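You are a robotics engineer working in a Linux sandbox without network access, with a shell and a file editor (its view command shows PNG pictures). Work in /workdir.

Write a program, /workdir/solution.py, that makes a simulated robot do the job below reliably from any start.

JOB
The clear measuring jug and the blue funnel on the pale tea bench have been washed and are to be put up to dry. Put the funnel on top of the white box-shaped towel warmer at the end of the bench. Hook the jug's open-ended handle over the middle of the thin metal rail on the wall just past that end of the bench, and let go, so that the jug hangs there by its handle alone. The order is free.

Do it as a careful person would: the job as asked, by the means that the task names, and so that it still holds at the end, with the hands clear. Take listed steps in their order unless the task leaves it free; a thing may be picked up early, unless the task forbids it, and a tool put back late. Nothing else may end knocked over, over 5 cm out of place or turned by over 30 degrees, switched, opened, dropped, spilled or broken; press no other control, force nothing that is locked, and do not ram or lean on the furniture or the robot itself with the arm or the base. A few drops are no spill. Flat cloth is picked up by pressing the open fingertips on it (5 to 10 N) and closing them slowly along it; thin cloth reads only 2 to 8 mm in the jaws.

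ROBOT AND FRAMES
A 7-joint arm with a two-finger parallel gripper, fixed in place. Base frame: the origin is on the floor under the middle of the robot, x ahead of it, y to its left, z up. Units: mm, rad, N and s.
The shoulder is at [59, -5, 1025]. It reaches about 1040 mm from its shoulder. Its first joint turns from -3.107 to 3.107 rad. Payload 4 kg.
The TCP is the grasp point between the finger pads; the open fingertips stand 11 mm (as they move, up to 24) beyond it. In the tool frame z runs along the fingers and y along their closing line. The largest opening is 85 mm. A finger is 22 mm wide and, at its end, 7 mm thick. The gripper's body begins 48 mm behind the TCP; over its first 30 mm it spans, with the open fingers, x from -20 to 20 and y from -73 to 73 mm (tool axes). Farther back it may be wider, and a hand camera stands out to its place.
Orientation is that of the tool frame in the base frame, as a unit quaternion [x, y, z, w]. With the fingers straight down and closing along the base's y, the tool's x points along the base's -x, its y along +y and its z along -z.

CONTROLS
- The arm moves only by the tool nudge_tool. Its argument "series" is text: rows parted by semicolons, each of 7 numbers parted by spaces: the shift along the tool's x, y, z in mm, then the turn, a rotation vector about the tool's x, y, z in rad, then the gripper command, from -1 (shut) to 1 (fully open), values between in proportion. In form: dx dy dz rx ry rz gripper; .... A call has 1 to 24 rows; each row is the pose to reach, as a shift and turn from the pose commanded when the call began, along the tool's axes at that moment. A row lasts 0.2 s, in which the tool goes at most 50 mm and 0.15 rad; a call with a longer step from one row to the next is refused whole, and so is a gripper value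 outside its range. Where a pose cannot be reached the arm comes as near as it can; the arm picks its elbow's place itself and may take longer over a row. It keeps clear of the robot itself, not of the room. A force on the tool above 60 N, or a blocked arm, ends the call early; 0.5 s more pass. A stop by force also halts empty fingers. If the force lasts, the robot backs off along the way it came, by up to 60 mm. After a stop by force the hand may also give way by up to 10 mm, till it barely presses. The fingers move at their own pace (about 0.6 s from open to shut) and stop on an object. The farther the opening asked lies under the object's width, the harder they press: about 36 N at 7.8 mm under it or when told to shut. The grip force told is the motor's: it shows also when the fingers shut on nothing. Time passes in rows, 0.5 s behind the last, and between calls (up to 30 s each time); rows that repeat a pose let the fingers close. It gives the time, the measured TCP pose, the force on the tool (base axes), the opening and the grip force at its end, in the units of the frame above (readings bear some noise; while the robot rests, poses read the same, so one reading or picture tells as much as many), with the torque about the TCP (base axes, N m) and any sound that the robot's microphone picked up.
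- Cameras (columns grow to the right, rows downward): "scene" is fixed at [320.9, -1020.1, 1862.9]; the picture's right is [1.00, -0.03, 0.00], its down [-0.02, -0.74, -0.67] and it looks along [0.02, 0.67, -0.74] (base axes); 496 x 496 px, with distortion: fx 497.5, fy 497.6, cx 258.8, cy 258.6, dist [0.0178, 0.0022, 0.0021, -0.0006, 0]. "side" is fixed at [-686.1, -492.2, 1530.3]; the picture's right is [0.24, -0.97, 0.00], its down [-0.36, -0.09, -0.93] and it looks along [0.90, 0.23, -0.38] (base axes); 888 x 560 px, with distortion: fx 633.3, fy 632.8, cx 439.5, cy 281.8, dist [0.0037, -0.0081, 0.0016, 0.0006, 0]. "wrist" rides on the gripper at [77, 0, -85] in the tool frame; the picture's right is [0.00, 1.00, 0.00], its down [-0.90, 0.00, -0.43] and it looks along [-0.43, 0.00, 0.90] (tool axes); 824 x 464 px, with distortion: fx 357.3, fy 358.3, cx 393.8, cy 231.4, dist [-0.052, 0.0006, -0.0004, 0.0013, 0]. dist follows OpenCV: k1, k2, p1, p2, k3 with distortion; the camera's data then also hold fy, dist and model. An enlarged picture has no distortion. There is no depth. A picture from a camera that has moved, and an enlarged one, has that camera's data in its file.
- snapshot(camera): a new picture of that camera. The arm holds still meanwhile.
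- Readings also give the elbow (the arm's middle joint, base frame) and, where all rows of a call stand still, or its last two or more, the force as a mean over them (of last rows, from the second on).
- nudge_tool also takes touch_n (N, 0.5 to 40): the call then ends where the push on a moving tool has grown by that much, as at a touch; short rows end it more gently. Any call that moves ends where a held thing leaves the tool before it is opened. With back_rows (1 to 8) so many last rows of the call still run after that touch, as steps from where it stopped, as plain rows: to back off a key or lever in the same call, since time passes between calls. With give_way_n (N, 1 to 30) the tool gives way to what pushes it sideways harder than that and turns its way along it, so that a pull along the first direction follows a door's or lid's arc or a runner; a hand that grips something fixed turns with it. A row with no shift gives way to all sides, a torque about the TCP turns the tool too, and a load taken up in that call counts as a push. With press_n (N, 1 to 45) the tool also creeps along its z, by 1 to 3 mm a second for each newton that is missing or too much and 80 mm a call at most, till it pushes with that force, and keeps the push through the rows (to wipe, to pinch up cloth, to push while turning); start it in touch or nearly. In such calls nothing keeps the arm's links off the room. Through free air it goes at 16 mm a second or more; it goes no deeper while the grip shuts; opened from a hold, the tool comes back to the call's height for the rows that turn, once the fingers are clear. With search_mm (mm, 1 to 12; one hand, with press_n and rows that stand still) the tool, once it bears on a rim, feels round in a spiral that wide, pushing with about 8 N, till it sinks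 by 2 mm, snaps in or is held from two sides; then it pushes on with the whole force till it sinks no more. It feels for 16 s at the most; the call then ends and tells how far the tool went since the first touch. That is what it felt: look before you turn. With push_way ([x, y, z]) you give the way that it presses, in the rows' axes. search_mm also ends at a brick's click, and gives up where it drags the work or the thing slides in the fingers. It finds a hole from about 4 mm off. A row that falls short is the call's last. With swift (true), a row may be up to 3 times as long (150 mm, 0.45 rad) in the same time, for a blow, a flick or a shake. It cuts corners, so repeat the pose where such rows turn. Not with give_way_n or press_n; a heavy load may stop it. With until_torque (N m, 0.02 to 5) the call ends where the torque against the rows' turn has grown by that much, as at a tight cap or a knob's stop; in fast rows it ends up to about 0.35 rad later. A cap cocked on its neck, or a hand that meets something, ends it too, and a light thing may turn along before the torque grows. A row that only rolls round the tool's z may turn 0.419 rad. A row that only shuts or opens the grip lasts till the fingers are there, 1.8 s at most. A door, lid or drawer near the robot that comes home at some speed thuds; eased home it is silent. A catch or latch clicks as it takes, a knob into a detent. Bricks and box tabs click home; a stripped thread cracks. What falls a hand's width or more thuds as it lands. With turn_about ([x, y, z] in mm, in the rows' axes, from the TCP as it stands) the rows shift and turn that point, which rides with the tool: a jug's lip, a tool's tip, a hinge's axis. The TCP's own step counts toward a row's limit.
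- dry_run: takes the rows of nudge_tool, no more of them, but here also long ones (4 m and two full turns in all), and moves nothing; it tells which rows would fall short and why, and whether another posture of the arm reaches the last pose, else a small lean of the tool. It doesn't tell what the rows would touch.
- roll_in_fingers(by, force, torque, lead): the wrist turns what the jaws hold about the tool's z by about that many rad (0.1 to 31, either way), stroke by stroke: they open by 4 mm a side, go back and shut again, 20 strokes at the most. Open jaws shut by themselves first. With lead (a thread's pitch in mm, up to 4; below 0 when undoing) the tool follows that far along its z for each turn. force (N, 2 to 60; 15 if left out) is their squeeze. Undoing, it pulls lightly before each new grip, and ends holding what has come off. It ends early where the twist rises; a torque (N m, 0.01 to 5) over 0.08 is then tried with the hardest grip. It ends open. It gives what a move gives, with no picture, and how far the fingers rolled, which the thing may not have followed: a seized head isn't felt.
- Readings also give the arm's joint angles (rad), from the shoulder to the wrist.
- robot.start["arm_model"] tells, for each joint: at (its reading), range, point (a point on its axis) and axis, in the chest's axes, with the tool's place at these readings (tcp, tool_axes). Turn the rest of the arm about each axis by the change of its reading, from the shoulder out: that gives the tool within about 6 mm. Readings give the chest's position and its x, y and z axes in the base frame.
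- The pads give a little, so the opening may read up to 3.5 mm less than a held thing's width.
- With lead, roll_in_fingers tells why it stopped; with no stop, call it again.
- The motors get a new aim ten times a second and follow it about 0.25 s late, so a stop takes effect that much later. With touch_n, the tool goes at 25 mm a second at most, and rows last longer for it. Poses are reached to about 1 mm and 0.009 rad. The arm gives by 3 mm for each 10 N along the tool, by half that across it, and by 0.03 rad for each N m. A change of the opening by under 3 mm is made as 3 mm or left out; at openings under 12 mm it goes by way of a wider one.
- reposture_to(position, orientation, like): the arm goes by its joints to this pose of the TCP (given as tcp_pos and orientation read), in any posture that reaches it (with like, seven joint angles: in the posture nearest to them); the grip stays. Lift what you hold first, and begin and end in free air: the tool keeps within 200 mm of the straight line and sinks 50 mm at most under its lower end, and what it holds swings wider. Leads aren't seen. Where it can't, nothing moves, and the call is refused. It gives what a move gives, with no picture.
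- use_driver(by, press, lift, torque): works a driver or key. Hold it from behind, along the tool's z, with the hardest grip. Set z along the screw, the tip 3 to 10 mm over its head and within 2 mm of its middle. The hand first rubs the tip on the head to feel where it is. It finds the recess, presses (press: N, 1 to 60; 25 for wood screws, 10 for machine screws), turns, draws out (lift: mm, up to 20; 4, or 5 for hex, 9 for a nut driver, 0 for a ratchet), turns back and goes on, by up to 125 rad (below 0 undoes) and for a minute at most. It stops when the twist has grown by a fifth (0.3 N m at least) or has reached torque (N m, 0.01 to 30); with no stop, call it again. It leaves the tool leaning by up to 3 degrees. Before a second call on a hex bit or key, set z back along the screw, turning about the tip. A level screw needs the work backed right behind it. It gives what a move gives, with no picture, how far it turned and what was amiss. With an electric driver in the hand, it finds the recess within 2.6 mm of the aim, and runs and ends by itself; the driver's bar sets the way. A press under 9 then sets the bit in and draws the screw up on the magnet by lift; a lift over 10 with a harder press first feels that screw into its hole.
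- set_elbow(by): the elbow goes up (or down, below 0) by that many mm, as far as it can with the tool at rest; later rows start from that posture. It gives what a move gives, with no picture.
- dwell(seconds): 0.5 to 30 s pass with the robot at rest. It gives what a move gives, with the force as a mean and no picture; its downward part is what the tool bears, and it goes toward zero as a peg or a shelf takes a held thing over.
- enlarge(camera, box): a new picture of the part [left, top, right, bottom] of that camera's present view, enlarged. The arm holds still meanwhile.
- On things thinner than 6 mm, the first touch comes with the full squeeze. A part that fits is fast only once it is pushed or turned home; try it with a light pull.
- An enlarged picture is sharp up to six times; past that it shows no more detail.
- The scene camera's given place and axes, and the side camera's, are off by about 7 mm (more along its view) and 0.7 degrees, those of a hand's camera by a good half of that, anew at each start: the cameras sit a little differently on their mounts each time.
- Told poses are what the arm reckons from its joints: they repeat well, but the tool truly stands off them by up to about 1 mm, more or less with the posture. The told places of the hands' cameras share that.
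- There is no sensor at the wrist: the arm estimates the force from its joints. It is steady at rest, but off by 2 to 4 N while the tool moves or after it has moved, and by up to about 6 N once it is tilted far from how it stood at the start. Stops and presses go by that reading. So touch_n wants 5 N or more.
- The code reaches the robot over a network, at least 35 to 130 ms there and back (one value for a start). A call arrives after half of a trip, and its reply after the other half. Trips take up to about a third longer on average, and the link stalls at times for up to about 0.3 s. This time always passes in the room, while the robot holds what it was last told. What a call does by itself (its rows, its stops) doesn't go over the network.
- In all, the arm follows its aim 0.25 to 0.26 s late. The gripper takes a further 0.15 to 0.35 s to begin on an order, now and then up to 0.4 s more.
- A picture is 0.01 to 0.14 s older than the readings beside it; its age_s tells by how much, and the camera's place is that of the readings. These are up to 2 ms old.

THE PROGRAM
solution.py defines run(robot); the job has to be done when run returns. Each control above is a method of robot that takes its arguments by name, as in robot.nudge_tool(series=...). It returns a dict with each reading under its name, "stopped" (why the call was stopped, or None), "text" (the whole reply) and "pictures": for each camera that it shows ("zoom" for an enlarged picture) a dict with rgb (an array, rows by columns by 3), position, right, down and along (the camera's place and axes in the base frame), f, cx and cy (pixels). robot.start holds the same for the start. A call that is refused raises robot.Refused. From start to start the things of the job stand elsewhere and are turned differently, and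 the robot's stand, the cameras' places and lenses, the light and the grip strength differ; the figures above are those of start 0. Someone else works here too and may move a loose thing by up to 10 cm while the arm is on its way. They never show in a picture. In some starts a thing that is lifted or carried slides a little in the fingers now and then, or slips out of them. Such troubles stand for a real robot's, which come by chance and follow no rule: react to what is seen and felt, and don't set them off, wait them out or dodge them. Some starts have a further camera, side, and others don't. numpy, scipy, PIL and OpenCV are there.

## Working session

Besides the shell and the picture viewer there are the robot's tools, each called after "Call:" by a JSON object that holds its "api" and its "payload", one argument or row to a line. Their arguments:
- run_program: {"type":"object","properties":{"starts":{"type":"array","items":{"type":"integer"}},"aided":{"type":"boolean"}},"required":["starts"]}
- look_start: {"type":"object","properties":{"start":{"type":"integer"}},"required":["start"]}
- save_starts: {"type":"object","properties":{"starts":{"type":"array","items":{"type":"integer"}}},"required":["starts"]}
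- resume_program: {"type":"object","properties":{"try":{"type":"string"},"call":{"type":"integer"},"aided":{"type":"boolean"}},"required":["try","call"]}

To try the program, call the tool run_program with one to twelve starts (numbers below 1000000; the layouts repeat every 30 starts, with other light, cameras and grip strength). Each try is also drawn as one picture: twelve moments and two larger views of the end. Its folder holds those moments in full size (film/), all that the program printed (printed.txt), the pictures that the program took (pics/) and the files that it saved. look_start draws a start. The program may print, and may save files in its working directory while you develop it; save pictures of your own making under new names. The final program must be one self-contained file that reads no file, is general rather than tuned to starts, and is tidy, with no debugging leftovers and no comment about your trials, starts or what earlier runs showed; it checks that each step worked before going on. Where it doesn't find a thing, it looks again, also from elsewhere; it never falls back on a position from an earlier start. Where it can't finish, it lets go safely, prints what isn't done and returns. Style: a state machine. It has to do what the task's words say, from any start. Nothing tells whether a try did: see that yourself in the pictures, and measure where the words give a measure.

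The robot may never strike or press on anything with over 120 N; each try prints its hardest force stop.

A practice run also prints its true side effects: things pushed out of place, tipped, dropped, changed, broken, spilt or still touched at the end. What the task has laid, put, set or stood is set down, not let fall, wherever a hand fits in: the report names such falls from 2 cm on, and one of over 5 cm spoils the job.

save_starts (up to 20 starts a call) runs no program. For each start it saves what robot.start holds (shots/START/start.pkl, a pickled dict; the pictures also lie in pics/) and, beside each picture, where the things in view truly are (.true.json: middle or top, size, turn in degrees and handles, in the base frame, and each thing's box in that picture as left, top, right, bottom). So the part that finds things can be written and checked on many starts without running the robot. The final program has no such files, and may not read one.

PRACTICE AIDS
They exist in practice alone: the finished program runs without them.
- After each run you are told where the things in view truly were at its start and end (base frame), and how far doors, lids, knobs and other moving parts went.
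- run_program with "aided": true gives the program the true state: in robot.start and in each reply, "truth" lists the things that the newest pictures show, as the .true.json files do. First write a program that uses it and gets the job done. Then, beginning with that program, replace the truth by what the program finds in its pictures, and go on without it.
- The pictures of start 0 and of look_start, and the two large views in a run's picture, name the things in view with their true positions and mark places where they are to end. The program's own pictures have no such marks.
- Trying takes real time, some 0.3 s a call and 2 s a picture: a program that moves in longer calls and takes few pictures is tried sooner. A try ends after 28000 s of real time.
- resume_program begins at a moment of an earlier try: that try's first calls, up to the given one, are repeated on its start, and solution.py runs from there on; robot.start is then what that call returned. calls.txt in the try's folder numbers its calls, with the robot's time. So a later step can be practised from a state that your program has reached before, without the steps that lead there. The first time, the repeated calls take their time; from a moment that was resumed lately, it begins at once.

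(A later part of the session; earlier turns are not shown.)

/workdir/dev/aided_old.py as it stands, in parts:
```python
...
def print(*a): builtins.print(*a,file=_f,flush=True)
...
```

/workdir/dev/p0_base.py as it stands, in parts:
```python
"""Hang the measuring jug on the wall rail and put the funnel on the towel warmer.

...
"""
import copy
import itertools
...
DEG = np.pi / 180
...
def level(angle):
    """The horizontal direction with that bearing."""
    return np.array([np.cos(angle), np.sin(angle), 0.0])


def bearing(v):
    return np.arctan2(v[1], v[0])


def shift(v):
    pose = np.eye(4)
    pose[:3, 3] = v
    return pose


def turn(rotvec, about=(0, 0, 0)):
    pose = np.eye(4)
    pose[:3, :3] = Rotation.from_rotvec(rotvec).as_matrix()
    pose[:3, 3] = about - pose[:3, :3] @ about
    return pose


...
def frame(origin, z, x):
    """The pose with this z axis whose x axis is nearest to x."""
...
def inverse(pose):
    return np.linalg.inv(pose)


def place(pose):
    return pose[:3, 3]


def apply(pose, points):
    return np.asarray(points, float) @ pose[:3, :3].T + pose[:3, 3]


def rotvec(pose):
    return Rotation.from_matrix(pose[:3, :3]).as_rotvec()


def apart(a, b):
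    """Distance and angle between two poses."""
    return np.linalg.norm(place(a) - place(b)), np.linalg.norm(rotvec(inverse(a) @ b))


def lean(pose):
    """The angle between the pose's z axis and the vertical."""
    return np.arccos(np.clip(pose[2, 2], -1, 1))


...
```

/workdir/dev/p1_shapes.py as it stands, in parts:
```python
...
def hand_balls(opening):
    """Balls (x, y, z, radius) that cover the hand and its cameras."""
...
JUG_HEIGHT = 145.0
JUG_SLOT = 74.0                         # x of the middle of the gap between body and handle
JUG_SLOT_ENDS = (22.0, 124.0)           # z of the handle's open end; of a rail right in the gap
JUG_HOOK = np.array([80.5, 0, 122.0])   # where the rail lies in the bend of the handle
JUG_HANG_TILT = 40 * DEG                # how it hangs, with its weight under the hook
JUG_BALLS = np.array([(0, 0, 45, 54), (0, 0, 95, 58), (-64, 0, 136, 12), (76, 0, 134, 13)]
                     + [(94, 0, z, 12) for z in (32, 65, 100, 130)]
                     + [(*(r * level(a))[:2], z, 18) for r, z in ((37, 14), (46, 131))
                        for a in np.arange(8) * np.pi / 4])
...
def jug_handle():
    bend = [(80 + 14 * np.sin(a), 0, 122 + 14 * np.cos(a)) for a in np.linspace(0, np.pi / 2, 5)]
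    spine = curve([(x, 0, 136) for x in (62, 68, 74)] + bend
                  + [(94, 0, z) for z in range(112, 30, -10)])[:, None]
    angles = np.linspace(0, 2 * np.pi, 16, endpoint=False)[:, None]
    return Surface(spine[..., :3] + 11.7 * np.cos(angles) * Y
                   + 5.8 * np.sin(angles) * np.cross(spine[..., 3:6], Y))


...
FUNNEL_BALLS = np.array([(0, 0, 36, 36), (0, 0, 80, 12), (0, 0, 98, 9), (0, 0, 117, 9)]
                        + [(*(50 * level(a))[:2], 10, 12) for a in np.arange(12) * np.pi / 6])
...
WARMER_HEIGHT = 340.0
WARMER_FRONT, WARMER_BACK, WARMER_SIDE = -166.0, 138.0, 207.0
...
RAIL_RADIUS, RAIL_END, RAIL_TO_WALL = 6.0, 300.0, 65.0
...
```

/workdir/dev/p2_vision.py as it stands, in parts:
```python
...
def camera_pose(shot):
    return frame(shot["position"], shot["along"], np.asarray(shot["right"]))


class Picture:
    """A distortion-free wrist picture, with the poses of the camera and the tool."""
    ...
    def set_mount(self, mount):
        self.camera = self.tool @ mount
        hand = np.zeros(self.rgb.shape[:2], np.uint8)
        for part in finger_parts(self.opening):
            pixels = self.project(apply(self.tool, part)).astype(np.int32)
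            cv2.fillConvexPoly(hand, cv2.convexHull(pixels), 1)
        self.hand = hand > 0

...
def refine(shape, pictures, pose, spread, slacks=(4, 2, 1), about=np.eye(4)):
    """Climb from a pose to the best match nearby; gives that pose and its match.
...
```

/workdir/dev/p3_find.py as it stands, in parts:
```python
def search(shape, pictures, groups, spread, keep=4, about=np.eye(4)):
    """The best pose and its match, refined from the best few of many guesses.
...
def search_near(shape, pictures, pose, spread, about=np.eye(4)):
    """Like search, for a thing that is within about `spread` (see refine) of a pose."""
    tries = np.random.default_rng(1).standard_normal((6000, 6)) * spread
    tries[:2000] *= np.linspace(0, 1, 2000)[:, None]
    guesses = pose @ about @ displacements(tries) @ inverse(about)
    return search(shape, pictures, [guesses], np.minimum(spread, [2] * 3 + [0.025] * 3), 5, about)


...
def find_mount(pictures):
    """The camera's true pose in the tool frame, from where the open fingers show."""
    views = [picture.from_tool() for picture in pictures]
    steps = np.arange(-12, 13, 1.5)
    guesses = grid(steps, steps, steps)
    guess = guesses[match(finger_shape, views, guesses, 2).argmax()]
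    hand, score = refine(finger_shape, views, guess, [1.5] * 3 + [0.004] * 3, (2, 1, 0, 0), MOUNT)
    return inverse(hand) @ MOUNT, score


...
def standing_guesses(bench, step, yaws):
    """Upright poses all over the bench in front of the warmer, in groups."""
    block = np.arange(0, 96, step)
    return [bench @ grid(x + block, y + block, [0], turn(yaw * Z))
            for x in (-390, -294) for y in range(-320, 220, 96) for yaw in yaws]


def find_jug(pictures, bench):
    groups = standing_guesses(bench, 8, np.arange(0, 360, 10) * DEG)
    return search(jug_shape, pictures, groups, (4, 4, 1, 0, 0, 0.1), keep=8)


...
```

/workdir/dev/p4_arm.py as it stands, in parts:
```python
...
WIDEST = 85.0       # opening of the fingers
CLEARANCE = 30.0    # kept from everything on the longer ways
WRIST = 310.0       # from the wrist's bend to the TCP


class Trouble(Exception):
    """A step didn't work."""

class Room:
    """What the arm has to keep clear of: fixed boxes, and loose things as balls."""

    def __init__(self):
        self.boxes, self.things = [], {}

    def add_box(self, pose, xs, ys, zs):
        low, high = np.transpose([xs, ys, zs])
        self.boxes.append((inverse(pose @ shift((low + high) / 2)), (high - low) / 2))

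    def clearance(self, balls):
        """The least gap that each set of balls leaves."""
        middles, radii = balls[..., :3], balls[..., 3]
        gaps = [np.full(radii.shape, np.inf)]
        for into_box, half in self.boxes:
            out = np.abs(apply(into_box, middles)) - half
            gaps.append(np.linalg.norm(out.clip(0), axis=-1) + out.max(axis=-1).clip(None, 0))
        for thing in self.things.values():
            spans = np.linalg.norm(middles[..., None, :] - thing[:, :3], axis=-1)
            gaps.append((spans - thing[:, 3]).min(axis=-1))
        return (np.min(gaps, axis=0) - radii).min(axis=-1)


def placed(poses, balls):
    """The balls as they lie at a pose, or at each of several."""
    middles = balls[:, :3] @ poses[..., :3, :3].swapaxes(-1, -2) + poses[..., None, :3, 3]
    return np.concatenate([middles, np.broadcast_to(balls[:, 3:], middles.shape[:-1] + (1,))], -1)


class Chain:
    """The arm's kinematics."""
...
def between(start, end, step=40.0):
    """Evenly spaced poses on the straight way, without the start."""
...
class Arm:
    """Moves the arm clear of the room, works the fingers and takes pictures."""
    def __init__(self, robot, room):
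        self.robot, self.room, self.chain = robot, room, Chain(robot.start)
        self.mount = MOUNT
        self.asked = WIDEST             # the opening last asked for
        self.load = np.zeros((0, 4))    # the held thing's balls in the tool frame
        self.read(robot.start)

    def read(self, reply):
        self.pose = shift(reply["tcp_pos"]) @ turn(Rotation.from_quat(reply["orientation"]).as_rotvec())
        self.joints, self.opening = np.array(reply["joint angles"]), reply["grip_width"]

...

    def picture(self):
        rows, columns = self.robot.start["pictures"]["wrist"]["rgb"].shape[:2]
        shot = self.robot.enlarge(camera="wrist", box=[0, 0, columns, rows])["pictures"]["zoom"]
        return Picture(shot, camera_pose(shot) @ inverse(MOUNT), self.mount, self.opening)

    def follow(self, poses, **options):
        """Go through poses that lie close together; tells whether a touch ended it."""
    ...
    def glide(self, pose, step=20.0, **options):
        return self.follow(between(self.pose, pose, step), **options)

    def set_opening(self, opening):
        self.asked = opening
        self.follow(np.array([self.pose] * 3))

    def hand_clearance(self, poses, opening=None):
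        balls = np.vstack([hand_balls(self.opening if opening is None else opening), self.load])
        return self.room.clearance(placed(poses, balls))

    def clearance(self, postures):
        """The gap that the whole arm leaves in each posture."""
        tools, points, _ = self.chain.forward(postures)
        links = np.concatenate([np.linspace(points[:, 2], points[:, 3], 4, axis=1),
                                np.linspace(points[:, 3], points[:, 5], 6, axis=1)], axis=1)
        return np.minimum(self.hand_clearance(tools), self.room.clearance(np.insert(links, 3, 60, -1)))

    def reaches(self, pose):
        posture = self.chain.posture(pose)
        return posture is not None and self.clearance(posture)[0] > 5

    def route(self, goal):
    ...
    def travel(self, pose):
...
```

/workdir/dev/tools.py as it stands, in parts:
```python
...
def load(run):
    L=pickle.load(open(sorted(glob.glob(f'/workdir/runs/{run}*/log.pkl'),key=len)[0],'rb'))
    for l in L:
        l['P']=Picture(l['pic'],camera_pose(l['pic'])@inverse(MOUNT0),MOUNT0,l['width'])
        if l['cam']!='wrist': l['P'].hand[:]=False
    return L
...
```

View /workdir/pics/m1.png

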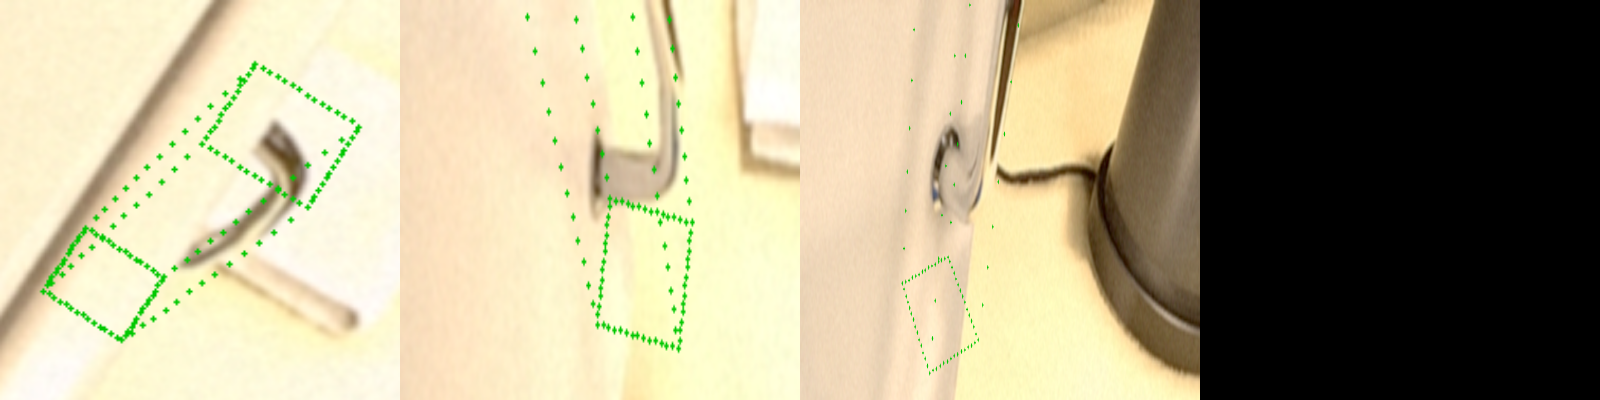

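```bash
cd /workdir/dev; python - <<'EOF'
from tools import *
M=[]
for s in range(40):
    d=pickle.load(open(f'/workdir/shots/{s}/start.pkl','rb')); p=d['pictures']['wrist']
    T=shift(d['tcp_pos'])@turn(Rotation.from_quat(d['orientation']).as_rotvec())
    m=inverse(MOUNT)@inverse(T)@camera_pose(p); M.append([*place(m),*rotvec(m)/DEG,p['f'],*p['rgb'].shape[:2]])
M=np.array(M); print(M.mean(0),M.std(0),M.min(0),M.max(0),sep='\n')
EOF
python - <<'EOF'
import re
p='/workdir/dev/p4_arm.py'; s=open(p).read()
a=s.index('class Room:'); b=s.index('    def clearance(self, balls):')
s=s[:a]+'''class Room:
    """What the arm has to keep clear of: fixed boxes, and loose things as balls."""

    def __init__(self):
        self.boxes, self.things = {}, {}
        base = np.eye(4)
        self.set_box("stand", base, (-150, 170), (-130, 260), (0, 760))
        self.set_box("column", base, (0, 120), (-60, 60), (0, 1090))
        self.set_box("mast", base, (-65, -5), (170, 230), (0, FAR))
        # Until they are seen, the wall and the bench count as being close by.
        self.set_box("wall", base, (565, FAR), (-FAR, FAR), (0, FAR))
        self.set_box("bench", base, (0, FAR), (-FAR, -260), (0, 1220))

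    def set_box(self, name, pose, xs, ys, zs):
        low, high = np.transpose([xs, ys, zs])
        self.boxes[name] = inverse(pose @ shift((low + high) / 2)), (high - low) / 2

    def set_rail(self, rail):
        self.set_box("wall", rail, (RAIL_TO_WALL, FAR), (-FAR, FAR), (-FAR, FAR))
        self.set_box("rail", rail, (-RAIL_RADIUS, FAR), (-RAIL_END, RAIL_END), (-RAIL_RADIUS, RAIL_RADIUS))
        self.set_box("light switch", rail, (35, FAR), (-400, -280), (200, 330))

    def set_warmer(self, warmer):
        sides, foot = (-WARMER_SIDE - 3, WARMER_SIDE + 3), -WARMER_HEIGHT
        self.set_box("warmer", warmer, (WARMER_FRONT, FAR), sides, (foot, 0))
        self.set_box("door handle", warmer, (WARMER_FRONT - 48, 0), (-185, -155), (-200, -65))
        self.set_box("bench", warmer, (-380, FAR), (-FAR, 230), (-FAR, foot))
        self.set_box("rest of the bench", warmer, (-380, FAR), (-FAR, -400), (foot, FAR))

'''+s[b:]
s=s.replace("for into_box, half in self.boxes:","for into_box, half in self.boxes.values():")
s=s.replace("        gaps = [np.full(radii.shape, np.inf)]\n","        gaps = []\n")
s=s.replace('''bend to the TCP
''','''bend to the TCP
FAR = 3000.0
''')
s=s.replace('''        self.mount = MOUNT
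''','''        self.mount, self.finger_pictures = MOUNT, []
''')
s=s.replace('''    def picture(self):
''','''    def picture(self):
        """A new wrist picture. The first few also tell where the camera sits on the hand."""
''')
s=s.replace('''        return Picture(shot, camera_pose(shot) @ inverse(MOUNT), self.mount, self.opening)
''','''        picture = Picture(shot, camera_pose(shot) @ inverse(MOUNT), self.mount, self.opening)
        if len(self.finger_pictures) < 4 and self.opening > WIDEST - 1.5:
            self.finger_pictures.append(picture)
            self.mount = find_mount(self.finger_pictures)
            for earlier in self.finger_pictures:
                earlier.set_mount(self.mount)
        return picture
''')
s=s.replace('''    def reaches(self, pose):
        posture = self.chain.posture(pose)
        return posture is not None and self.clearance(posture)[0] > 5
''','''    def reaches(self, pose, gap=20.0):
        posture = self.chain.posture(pose)
        return posture is not None and self.clearance(posture)[0] > gap
''')
s=s.replace('''    def hand_clearance(self, poses, opening=None):
        balls = np.vstack([hand_balls(self.opening if opening is None else opening), self.load])
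        return self.room.clearance(placed(poses, balls))
''','''    def hand_clearance(self, poses):
        return self.room.clearance(placed(poses, np.vstack([hand_balls(self.opening), self.load])))
''')
open(p,'w').write(s)

p='/workdir/dev/p1_shapes.py'; s=open(p).read()
s=s.replace("for a in np.linspace(0, np.pi / 2, 5)]","for a in np.linspace(0, np.pi / 2, 8)]").replace("for x in (62, 68, 74)]","for x in range(62, 80, 3)]")
s=s.replace('''JUG_SLOT_ENDS = (22.0, 124.0)           # z of the handle's open end; of a rail right in the gap
JUG_HOOK = np.array([80.5, 0, 122.0]) ''','''JUG_HOOK = np.array([81.0, 0, 121.0]) ''')
if not s.endswith('\n\n\n'): s=s.rstrip('\n')+'\n\n\n'
open(p,'w').write(s)

p='/workdir/dev/p3_find.py'; s=open(p).read()
s=s.replace('''    hand, score = refine(finger_shape''','''    hand, _ = refine(finger_shape''').replace("    return inverse(hand) @ MOUNT, score","    return inverse(hand) @ MOUNT")
s=s[:s.index('def find_jug(')]
open(p,'w').write(s)
EOF
cat > p5_things.py <<'EOF'
# -------------------------------------------------------------------- things
# A hold is the tool's pose in the thing's frame. Each comes with a cost, in
# mm of clearance that it is worth to do without it.

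class Jug:
    """Pinched by its rim, with the camera over the handle."""

    name, task = "jug", "the jug is not hung on the rail"
    shape, balls = staticmethod(jug_shape), JUG_BALLS
    opening, widths = 43.0, (2.5, 12.0)     # fingers on the way in; shut on it
    least_match = 0.25
    standing = (3, 3, 1.5, 0, 0, 0.04)      # how far off it may be on the bench,
    sliding = (2, 2, 6, 0.03, 0.06, 0.1)    # and in the fingers, about `pivot`
    pivot = shift(120 * Z)

    @staticmethod
    def find(pictures, bench):
        groups = standing_guesses(bench, 8, np.arange(0, 360, 12) * DEG)
        return search(jug_shape, pictures, groups, (4, 4, 1, 0, 0, 0.1), keep=8)

    @classmethod
    def find_again(cls, pictures, pose):
        """Fit the body near a pose, then try the handle all round it."""
        body, _ = search_near(jug_shape, pictures, pose, cls.standing)
        turned = [[body @ turn(yaw * Z)] for yaw in np.arange(0, 360, 3) * DEG]
        return search(jug_shape, pictures, turned, cls.standing)

    @staticmethod
    def holds(pose):
        for side, from_handle in itertools.product((-1, 1), range(60, 121, 10)):
            outward = level(side * from_handle * DEG)
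            yield (frame(55 * outward + (JUG_HEIGHT - 25) * Z, -Z - 0.07 * outward, side * np.cross(outward, Z)),
                   0.3 * abs(from_handle - 90))


class Funnel:
    """Held by its stem, with the hand aslant so that it reaches the warmer's top."""

    name, task = "funnel", "the funnel is not on the towel warmer"
    shape, balls = staticmethod(funnel_shape), FUNNEL_BALLS
    opening, widths = 45.0, (5.0, 22.0)
    least_match = 0.25
    standing = (3, 3, 1.5, 0, 0, 0)
    sliding = (5, 5, 5, 0.08, 0.08, 0)
    pivot = shift(104 * Z)

    @staticmethod
    def find(pictures, bench):
        return search(funnel_shape, pictures, standing_guesses(bench, 4, [0]), (3, 3, 1, 0, 0, 0))

    @classmethod
    def find_again(cls, pictures, pose):
        return search_near(funnel_shape, pictures, pose, cls.standing)

    @classmethod
    def holds(cls, pose):
        for heading, slant in itertools.product(range(-100, 1, 10), (40, 45, 50, 55)):
            along = np.sin(slant * DEG) * level(heading * DEG - bearing(pose[:3, 0])) - np.cos(slant * DEG) * Z
            yield (frame(place(cls.pivot) + 2 * along, along, Z),
                   0.1 * abs(heading + 70) + 0.5 * abs(slant - 48))


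EOF
cat > p6_job.py <<'EOF'
# ----------------------------------------------------------------------- job

# Survey views: heading, the camera's distance from the shoulder, its height, its pitch.
WALL_VIEWS = [(0, 340, 1270, 60), (0, 410, 1380, 75), (25, 380, 1330, 60), (-20, 380, 1330, 60)]
WARMER_VIEWS = [(-55, 500, 1460, 80), (-80, 490, 1370, 90), (-60, 400, 1450, 60), (-40, 470, 1480, 70)]
# Views of a place: heading, pitch, distance.
RAIL_VIEWS = [(0, 75, 250), (0, 45, 250), (20, 60, 270), (-20, 60, 270)]
BENCH_VIEWS = [(-85, 80, 520), (-40, 68, 450), (-70, 62, 480), (-10, 65, 420), (-100, 70, 450)]
CLOSE_VIEWS = [(-90, 85, 300), (-30, 65, 300), (-60, 75, 300), (0, 70, 300), (-85, 55, 300), (-50, 50, 300)]
TOP_VIEWS = [(-55, 50, 270), (-80, 45, 290), (-30, 45, 290)]
ATTEMPTS = 6        # setbacks allowed for the survey and for each thing
TOUCH = 5.5         # N


def view(target, heading, pitch, distance):
    """The tool's pose for an upright picture of a point; angles in degrees."""
    along = np.cos(pitch * DEG) * level(heading * DEG) - np.sin(pitch * DEG) * Z
    return frame(target - distance * along, along, level((heading - 90) * DEG)) @ inverse(MOUNT)


def views(target, table):
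    return [view(target, *row) for row in table]


class State(enum.Enum):
    FIND_RAIL = enum.auto()
    FIND_WARMER = enum.auto()
    NEXT_THING = enum.auto()
    LOCATE = enum.auto()
    APPROACH = enum.auto()
    GRIP = enum.auto()
    LIFT = enum.auto()
    CARRY_TO_RAIL = enum.auto()
    HOOK = enum.auto()
    CARRY_TO_WARMER = enum.auto()
    SET_DOWN = enum.auto()
    LET_GO = enum.auto()
    CHECK = enum.auto()
    RECOVER = enum.auto()
    PUT_BACK = enum.auto()
    END = enum.auto()


class Job:
    """The state machine: the method named after a state does its step and gives the next state."""

    def __init__(self, robot):
        self.room = Room()
        self.arm = Arm(robot, self.room)
        self.rail = self.warmer = self.bench = None
        self.waiting, self.done = [Jug, Funnel], []
        self.thing = None       # the thing in work
        self.stand = None       # its pose on the bench
        self.held = None        # its pose in the tool frame while the fingers hold it
        self.way_in = []        # the tool's poses on the last stretch to where it is to stay
        self.setbacks = 0

    def run(self):
        state = State.FIND_RAIL
        while state is not State.END:
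            try:
                state = getattr(self, state.name.lower())()
            except Trouble as trouble:
                print(f"{state.name}: {trouble}")
                self.setbacks += 1
                state = State.RECOVER if self.setbacks < 2 * ATTEMPTS else State.END
        left = [thing.task for thing in (Jug, Funnel) if thing not in self.done]
        print("Not done: " + "; ".join(left) if left else "The jug hangs on the rail and the funnel is on the warmer.")

    # States

    def find_rail(self):
        rough = self.seek("rail", self.survey_views(WALL_VIEWS), find_rail, 0.15)
        self.room.set_rail(rough)
        self.rail = self.seek("rail", views(place(rough), RAIL_VIEWS),
                              lambda pictures: search_near(rail_shape, pictures, rough, (4, 4, 4, 0, 0, 0.01)), 0.15)
        self.room.set_rail(self.rail)
        return State.FIND_WARMER

    def find_warmer(self):
        self.warmer = self.seek("towel warmer", self.survey_views(WARMER_VIEWS),
                                lambda pictures: find_warmer(pictures, self.rail[:3, 0]), 0.27)
        self.bench = self.warmer @ shift(-WARMER_HEIGHT * Z)
        self.room.set_warmer(self.warmer)
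        return State.NEXT_THING

    def next_thing(self):
        if not self.waiting:
            return State.END
        self.thing, self.setbacks = self.waiting.pop(0), 0
        return State.LOCATE

    def locate(self):
        thing = self.thing
        self.arm.set_opening(WIDEST)
        rough = self.seek(thing.name, views(apply(self.bench, (-290, 60, 50)), BENCH_VIEWS), self.scan_bench, 0.35)
        self.stand = self.seek(thing.name, views(apply(rough, 60 * Z), CLOSE_VIEWS),
                               lambda pictures: thing.find_again(pictures, rough), thing.least_match)
        return State.APPROACH

    def approach(self):
        """Close in by stages, looking at each whether the thing is still in its place."""
        thing, arm = self.thing, self.arm
        arm.set_opening(thing.opening)
        hold = self.choose_hold()
        arm.travel(self.stand @ hold @ shift(-130 * Z))
        for distance, leeway in ((70, 8), (0, 5)):
            if arm.glide(self.stand @ hold @ shift(-distance * Z), touch_n=8):
                raise Trouble("the fingers met something")
            seen, score = search_near(thing.shape, [arm.picture()], self.stand, thing.standing)
            if score < thing.least_match or apart(seen, self.stand)[0] > leeway:
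                raise Trouble(f"the {thing.name} is not where it was")
            self.stand = seen
        arm.glide(self.stand @ hold)
        return State.GRIP

    def grip(self):
        self.arm.set_opening(0)
        self.room.things.pop(self.thing.name)
        self.held = inverse(self.arm.pose) @ self.stand
        self.look_in_hand()
        return State.LIFT

    def lift(self):
        """Off the bench, then upward along the line with the most room."""
        arm = self.arm
        arm.glide(shift(12 * Z) @ arm.pose, step=5)
        ways = [between(arm.pose, shift(aside * level(heading * DEG) + 110 * Z) @ arm.pose, 15)
                for aside in (0, 50, 100) for heading in range(90, 271, 30)]
        ways.sort(key=lambda way: np.exp(-arm.hand_clearance(way).clip(None, 2 * CLEARANCE) / 15).mean())
        way = next((way for way in ways if arm.reaches(way[-1], 5)), None)
        if way is None:
            raise Trouble("there is no room to lift")
        arm.follow(way)
        self.look_in_hand()
        return self.carry_state()

    def carry_to_rail(self):
        self.arm.travel(self.tool_for(self.on_rail(15, 170, -20)))
        return State.HOOK

    def hook(self):
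        """Lower the handle's open end behind the rail until the rail lies in its bend."""
        arm = self.arm
        for tilt, height in ((15, -10), (12, 60), (28, 102)):
            self.look_in_hand()
            self.way_in.append(arm.pose)
            if arm.glide(self.tool_for(self.on_rail(tilt, JUG_SLOT, height)), touch_n=8):
                raise Trouble("the jug met something on its way over the rail")
        self.lower(lambda jug: apply(jug, JUG_HOOK)[2] - place(self.rail)[2])
        jug = arm.pose @ self.held
        if np.hypot(*apply(inverse(self.rail) @ jug, JUG_HOOK)[::2]) > 12:
            raise Trouble("the rail is not in the handle's bend")
        swing = turn((lean(jug) - JUG_HANG_TILT + 4 * DEG) * self.rail[:3, 1], place(self.rail))
        arm.glide(swing @ arm.pose, step=5, touch_n=8)
        return State.LET_GO

    def carry_to_warmer(self):
        self.carry_over(self.warmer)
        return State.SET_DOWN

    def set_down(self):
        self.stand_on(self.warmer)
        return State.LET_GO

    def let_go(self):
        self.release()
        return State.CHECK

    def check(self):
        """See, with the hand clear, that the thing stays where it belongs."""
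        thing, self.way_in = self.thing, []
        self.arm.set_opening(WIDEST)
        if thing is Jug:
            wanted = self.on_rail(JUG_HANG_TILT / DEG, JUG_HOOK[0], JUG_HOOK[2])
            poses = views(place(self.rail) - 20 * Z, RAIL_VIEWS)
            spread, about = (2, 10, 2, 0.05, 0.06, 0.1), shift(JUG_HOOK)
        else:
            wanted, poses = self.warmer, views(apply(self.warmer, 40 * Z), TOP_VIEWS)
            spread, about = (15, 15, 3, 0, 0, 0), np.eye(4)
        pose = self.seek(f"{thing.name} in its place", poses,
                         lambda pictures: search_near(thing.shape, pictures, wanted, spread, about), 0.22)
        self.room.things[thing.name] = placed(pose, thing.balls)
        self.done.append(thing)
        return State.NEXT_THING

    def recover(self):
        """Get back into free air, then try again or give this thing up."""
        again = self.setbacks < ATTEMPTS
        if self.thing is None:
            return State.FIND_RAIL if self.setbacks < 2 else State.END
        if self.holding():
            while self.way_in:
                self.arm.glide(self.way_in.pop(), touch_n=15)
            if not again:
                return State.PUT_BACK
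            lifted = place(self.arm.pose @ self.held)[2] > place(self.bench)[2] + 60
            return self.carry_state() if lifted else State.LIFT
        self.release()
        if self.way_in:
            return State.CHECK
        return State.LOCATE if again else State.NEXT_THING

    def put_back(self):
        self.carry_over(self.stand)
        self.stand_on(self.stand)
        self.way_in = []
        self.release()
        return State.NEXT_THING

    # Looking

    def survey_views(self, table):
        foot = self.arm.chain.shoulder * (1, 1, 0)
        return [view(foot + out * level(heading * DEG) + height * Z, heading, pitch, 0)
                for heading, out, height, pitch in table]

    def seek(self, name, poses, find, least_match):
        """Look from one pose after another, until two pictures together show what is sought."""
        pictures = []
        for pose in filter(self.arm.reaches, poses):
            self.arm.travel(pose)
            pictures = pictures[-1:] + [self.arm.picture()]
            if len(pictures) == 2:
                found, score = find(pictures)
                if score >= least_match:
                    return found
        raise Trouble(f"the {name} was not seen")

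    def scan_bench(self, pictures):
        """Note what stands on the bench as being in the way; gives the find for the thing in work."""
        finds = {thing: thing.find(pictures, self.bench) for thing in (Jug, Funnel) if thing not in self.done}
        for thing, (pose, score) in finds.items():
            if score >= 0.35:
                self.room.things[thing.name] = placed(pose, thing.balls)
        return finds[self.thing]

    def holding(self):
        narrowest, widest = self.thing.widths
        return self.held is not None and narrowest < self.arm.opening < widest

    def look_in_hand(self):
        """Check the hold, and measure how the thing sits in the fingers now."""
        thing = self.thing
        if not self.holding():
            raise Trouble(f"the {thing.name} is not in the fingers")
        picture = self.arm.picture()
        pose, score = search_near(thing.shape, [picture], picture.tool @ self.held, thing.sliding, thing.pivot)
        if score >= 0.22:
            self.held = inverse(picture.tool) @ pose
        self.arm.load = placed(self.held, thing.balls)

    # Handling

    def choose_hold(self):
        """The hold within reach that leaves the hand the most room."""
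        thing, arm = self.thing, self.arm
        self.room.things.pop(thing.name, None)
        rated = []
        for hold, cost in thing.holds(self.stand):
            postures = [arm.chain.posture(self.stand @ hold @ shift(-back * Z)) for back in (0, 45, 90, 130)]
            if all(p is not None for p in postures) and np.ptp(postures, axis=0).max() < 1.5:
                gap = arm.clearance(postures).min()
                if gap > 2:
                    rated.append((min(gap, CLEARANCE) + 0.01 * gap - cost, hold))
        self.room.things[thing.name] = placed(self.stand, thing.balls)
        if not rated:
            raise Trouble(f"the hand can't get at the {thing.name}")
        return max(rated, key=lambda entry: entry[0])[1]

    def carry_state(self):
        return State.CARRY_TO_RAIL if self.thing is Jug else State.CARRY_TO_WARMER

    def tool_for(self, pose):
        """The tool's pose that puts the held thing at a pose."""
        return pose @ inverse(self.held)

    def on_rail(self, tilt, x, z):
        """The jug's pose, base tilted toward the wall (degrees), with the rail's middle at its point x, z."""
        return self.rail @ turn(-tilt * DEG * Y) @ shift((-x, 0, -z))

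    def carry_over(self, spot):
        """Bring the held thing upright over a spot, the hand coming from the robot's side."""
        above = shift(50 * Z) @ spot
        if self.thing is Funnel:
            heading = bearing(place(spot) - self.arm.chain.shoulder)
            above = above @ turn((heading - bearing(self.tool_for(above)[:3, 2])) * Z)
        tools = (self.tool_for(above @ turn(yaw * DEG * Z)) for yaw in (0, 20, -20, 40, -40, 60))
        tool = next((tool for tool in tools if self.arm.reaches(tool, -5)), None)
        if tool is None:
            raise Trouble("the place to set it down is out of reach")
        self.arm.travel(tool)

    def stand_on(self, spot):
        """Lower the held thing, upright, until the surface at a spot bears it."""
        self.look_in_hand()
        self.way_in.append(self.arm.pose)
        upright = frame(place(spot) + 18 * Z, Z, (self.arm.pose @ self.held)[:3, 0])
        self.arm.glide(self.tool_for(upright), touch_n=8)
        self.lower(lambda pose: place(pose)[2] - place(spot)[2])

    def lower(self, gap):
        """Go down to a touch at the height where one is due; gap gives what is left of the way."""
        arm = self.arm
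        for _ in range(3):
            depth = gap(arm.pose @ self.held) + 12
            touched = arm.glide(shift(-depth * Z) @ arm.pose, step=2.5, touch_n=TOUCH)
            self.look_in_hand()
            if touched and gap(arm.pose @ self.held) < 10:
                return
            if gap(arm.pose @ self.held) < -10:
                break
        raise Trouble(f"the {self.thing.name} did not come to rest where it should")

    def release(self):
        """Open the fingers and draw them back the way that they point."""
        arm = self.arm
        if self.holding():
            self.room.things[self.thing.name] = placed(arm.pose @ self.held, self.thing.balls)
        self.held, arm.load = None, arm.load[:0]
        arm.set_opening(max(self.thing.opening, arm.asked))
        for distance in (110, 80, 50):
            if arm.reaches(arm.pose @ shift(-distance * Z), -5):
                arm.glide(arm.pose @ shift(-distance * Z), step=12)
                break


def run(robot):
    Job(robot).run()
EOF
sed -i 's/^import copy$/import copy\nimport enum/' p0_base.py
cat > debug.py <<'EOF'


# ---- development wrapper
import pickle as _pk, time as _tm, traceback as _tb, builtins as _bi
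_run = run
def run(robot):
    np.set_printoptions(suppress=True, precision=1, linewidth=200)
    F = open('dbg.txt', 'w'); LOG = []; S = dict(state='start', clock=0, job=None, depth=0)
    def out(*a): print(*a, file=F, flush=True)
    class R:
        start = robot.start; Refused = robot.Refused
        def __getattr__(s, n):
            def f(**k):
                try: r = getattr(robot, n)(**k)
                except robot.Refused as e: out('   REFUSED', n, e, k); raise
                if 'tcp_pos' in r:
                    S['clock'] = r['clock']; S['last'] = r
                    out('   ', n[:5], '%.1f' % r['clock'], r['tcp_pos'], np.round(r['joint angles'], 2).tolist(), 'w', r['grip_width'], 'F', r['contact_force'], (r['stopped'] or '')[:70],
                        'dq %.2f' % np.abs(np.array(k['like']) - r['joint angles']).max() if 'like' in k else '')
                if n == 'enlarge':
                    S['truth'] = T = {t['name']: t for t in r.get('truth', [])}
                    LOG.append(dict(tag=S['state'], cam='wrist', pic=r['pictures']['zoom'], width=S['job'].arm.opening, truth=T, fits=[]))
                    out('    PIC', len(LOG) - 1, *[(k_[-3:], T[k_]['centre'], T[k_]['yaw'], T[k_]['tilt']) for k_ in ('measuring jug', 'funnel') if k_ in T])
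                return r
            return f
    G = globals()
    def wrapfit(n):
        g = G[n]
        def f(shape, pictures, *a, **k):
            t = _tm.process_time(); S['depth'] += 1
            try: pose, sc = g(shape, pictures, *a, **k)
            finally: S['depth'] -= 1
            if S['depth'] == 0:
                T = S.get('truth', {}); e = ''
                if shape is jug_shape and 'measuring jug' in T: e = 'handle err %s' % (apply(inverse(pose), T['measuring jug']['handles'][0]) - (94, 0, 80))
                if shape is funnel_shape and 'funnel' in T:
                    c = apply(inverse(pose), T['funnel']['centre']); e = 'centre err %s' % (c - inverse(pose)[:3, :3] @ (10 * level(T['funnel']['yaw'] * DEG)) - 62.5 * Z)
                if shape is rail_shape and 'cloth rail bar' in T: e = 'err %s' % (place(pose) + 6 * Z - T['cloth rail bar']['top'])
                if shape is warmer_shape and 'towel warmer top' in T: e = 'err %s' % (place(pose) - T['towel warmer top']['top'])
                out('  FIT', S['state'], shape.__name__, n, '%.2f' % sc, place(pose), 'yaw %.1f lean %.1f' % (bearing(pose[:3, 0]) / DEG, lean(pose) / DEG), 'in tool', place(inverse(pictures[-1].tool) @ pose), e, '%.1fs' % (_tm.process_time() - t))
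                LOG[-1]['fits'].append((shape.__name__, pose, sc))
            return pose, sc
        G[n] = f
    wrapfit('search'); wrapfit('search_near')
    job = S['job'] = Job(R())
    def wrapstate(n):
        g = getattr(job, n)
        def f():
            S['state'] = n; out('STATE', n, S['clock'])
            try: return g()
            except Trouble as t: out('TROUBLE', n, t); raise
        setattr(job, n, f)
    for st in State:
        if st is not State.END: wrapstate(st.name.lower())
    if '_tweak' in G: G['_tweak'](job, robot, S, out)
    try: job.run()
    except Exception: out(_tb.format_exc()); raise
    finally:
        for l in LOG: l['mount'] = job.arm.mount
        _pk.dump(LOG, open('log.pkl', 'wb'))
EOF
cat > build.sh <<'EOF'
#!/bin/bash
# build.sh [extra files]: concatenates the parts into solution.py
cd /workdir/dev
python - "$@" <<'PY'
import glob,sys
s='\n\n\n'.join(open(f).read().strip('\n') for f in sorted(glob.glob('p[0-9]_*.py')))+'\n'
for f in sys.argv[1:]: s+=open(f).read()
open('/workdir/solution.py','w').write(s); compile(s,'solution.py','exec'); print(len(s.splitlines()),'lines')
PY
EOF
chmod +x build.sh; ./build.sh debug.py; df -h /workdir | tail -1
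```

```text
[  0.02  -0.01   0.    -0.02   0.    -0.   357.3  464.   824.  ]
[0.29 0.3  0.17 0.06 0.05 0.05 0.   0.   0.  ]
[ -0.47  -0.72  -0.37  -0.19  -0.09  -0.18 357.3  464.   824.  ]
[  0.72   0.5    0.4    0.12   0.15   0.09 357.3  464.   824.  ]
1121 lines
/dev/vda        252G  1.9G   80G   3% /
```

Call:
{"api": "run_program", "payload": {
  "starts": [0],
  "aided": true
}}

```text
start 0: the program ran to its end; ended at 215 s after 103 calls; force stops 0; side effects: none; picture: runs/010_start0/film.png
truly, at the start (base frame, mm): funnel middle [212.0, -642.0, 862.0], turned 134.0 degrees; towel warmer top top [442.0, -560.0, 1140.0], turned -90.0 degrees; measuring jug middle [187.0, -419.0, 872.0], turned 137.0 degrees; cloth rail bar top [574.0, 150.0, 1083.0], turned -90.0 degrees; light switch rocker middle [626.0, -190.0, 1343.0], turned to 7.0 degrees (shut -7.0, open 7.0)
truly, at the end (base frame, mm): funnel middle [437.0, -534.0, 1202.0], turned 80.0 degrees; towel warmer top top [442.0, -560.0, 1140.0], turned -90.0 degrees; measuring jug middle [550.0, 146.0, 997.0], turned 2.0 degrees; cloth rail bar top [574.0, 150.0, 1083.0], turned -90.0 degrees; light switch rocker middle [626.0, -190.0, 1343.0], turned to 7.0 degrees (shut -7.0, open 7.0); towel warmer door middle [287.0, -561.0, 999.0], turned to 0.0 degrees (shut 0.0, open 110.0)
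truly, parts that move: light switch rocker turns from -7 (shut) to 7 (open) degrees: 7 at the start, 7 to 7 on the way, 7 at the end; towel warmer door turns from 0 (shut) to 110 (open) degrees: 0 at the start, 0 to 0 on the way, 0 at the end; towel warmer switch turns from -7 (shut) to 7 (open) degrees: -7 at the start, -7 to -7 on the way, -7 at the end; towel chest top drawer slides from 0 (shut) to 370 (open) mm: 0 at the start, 0 to 0 on the way, 0 at the end
The jug hangs on the rail and the funnel is on the warmer.
```

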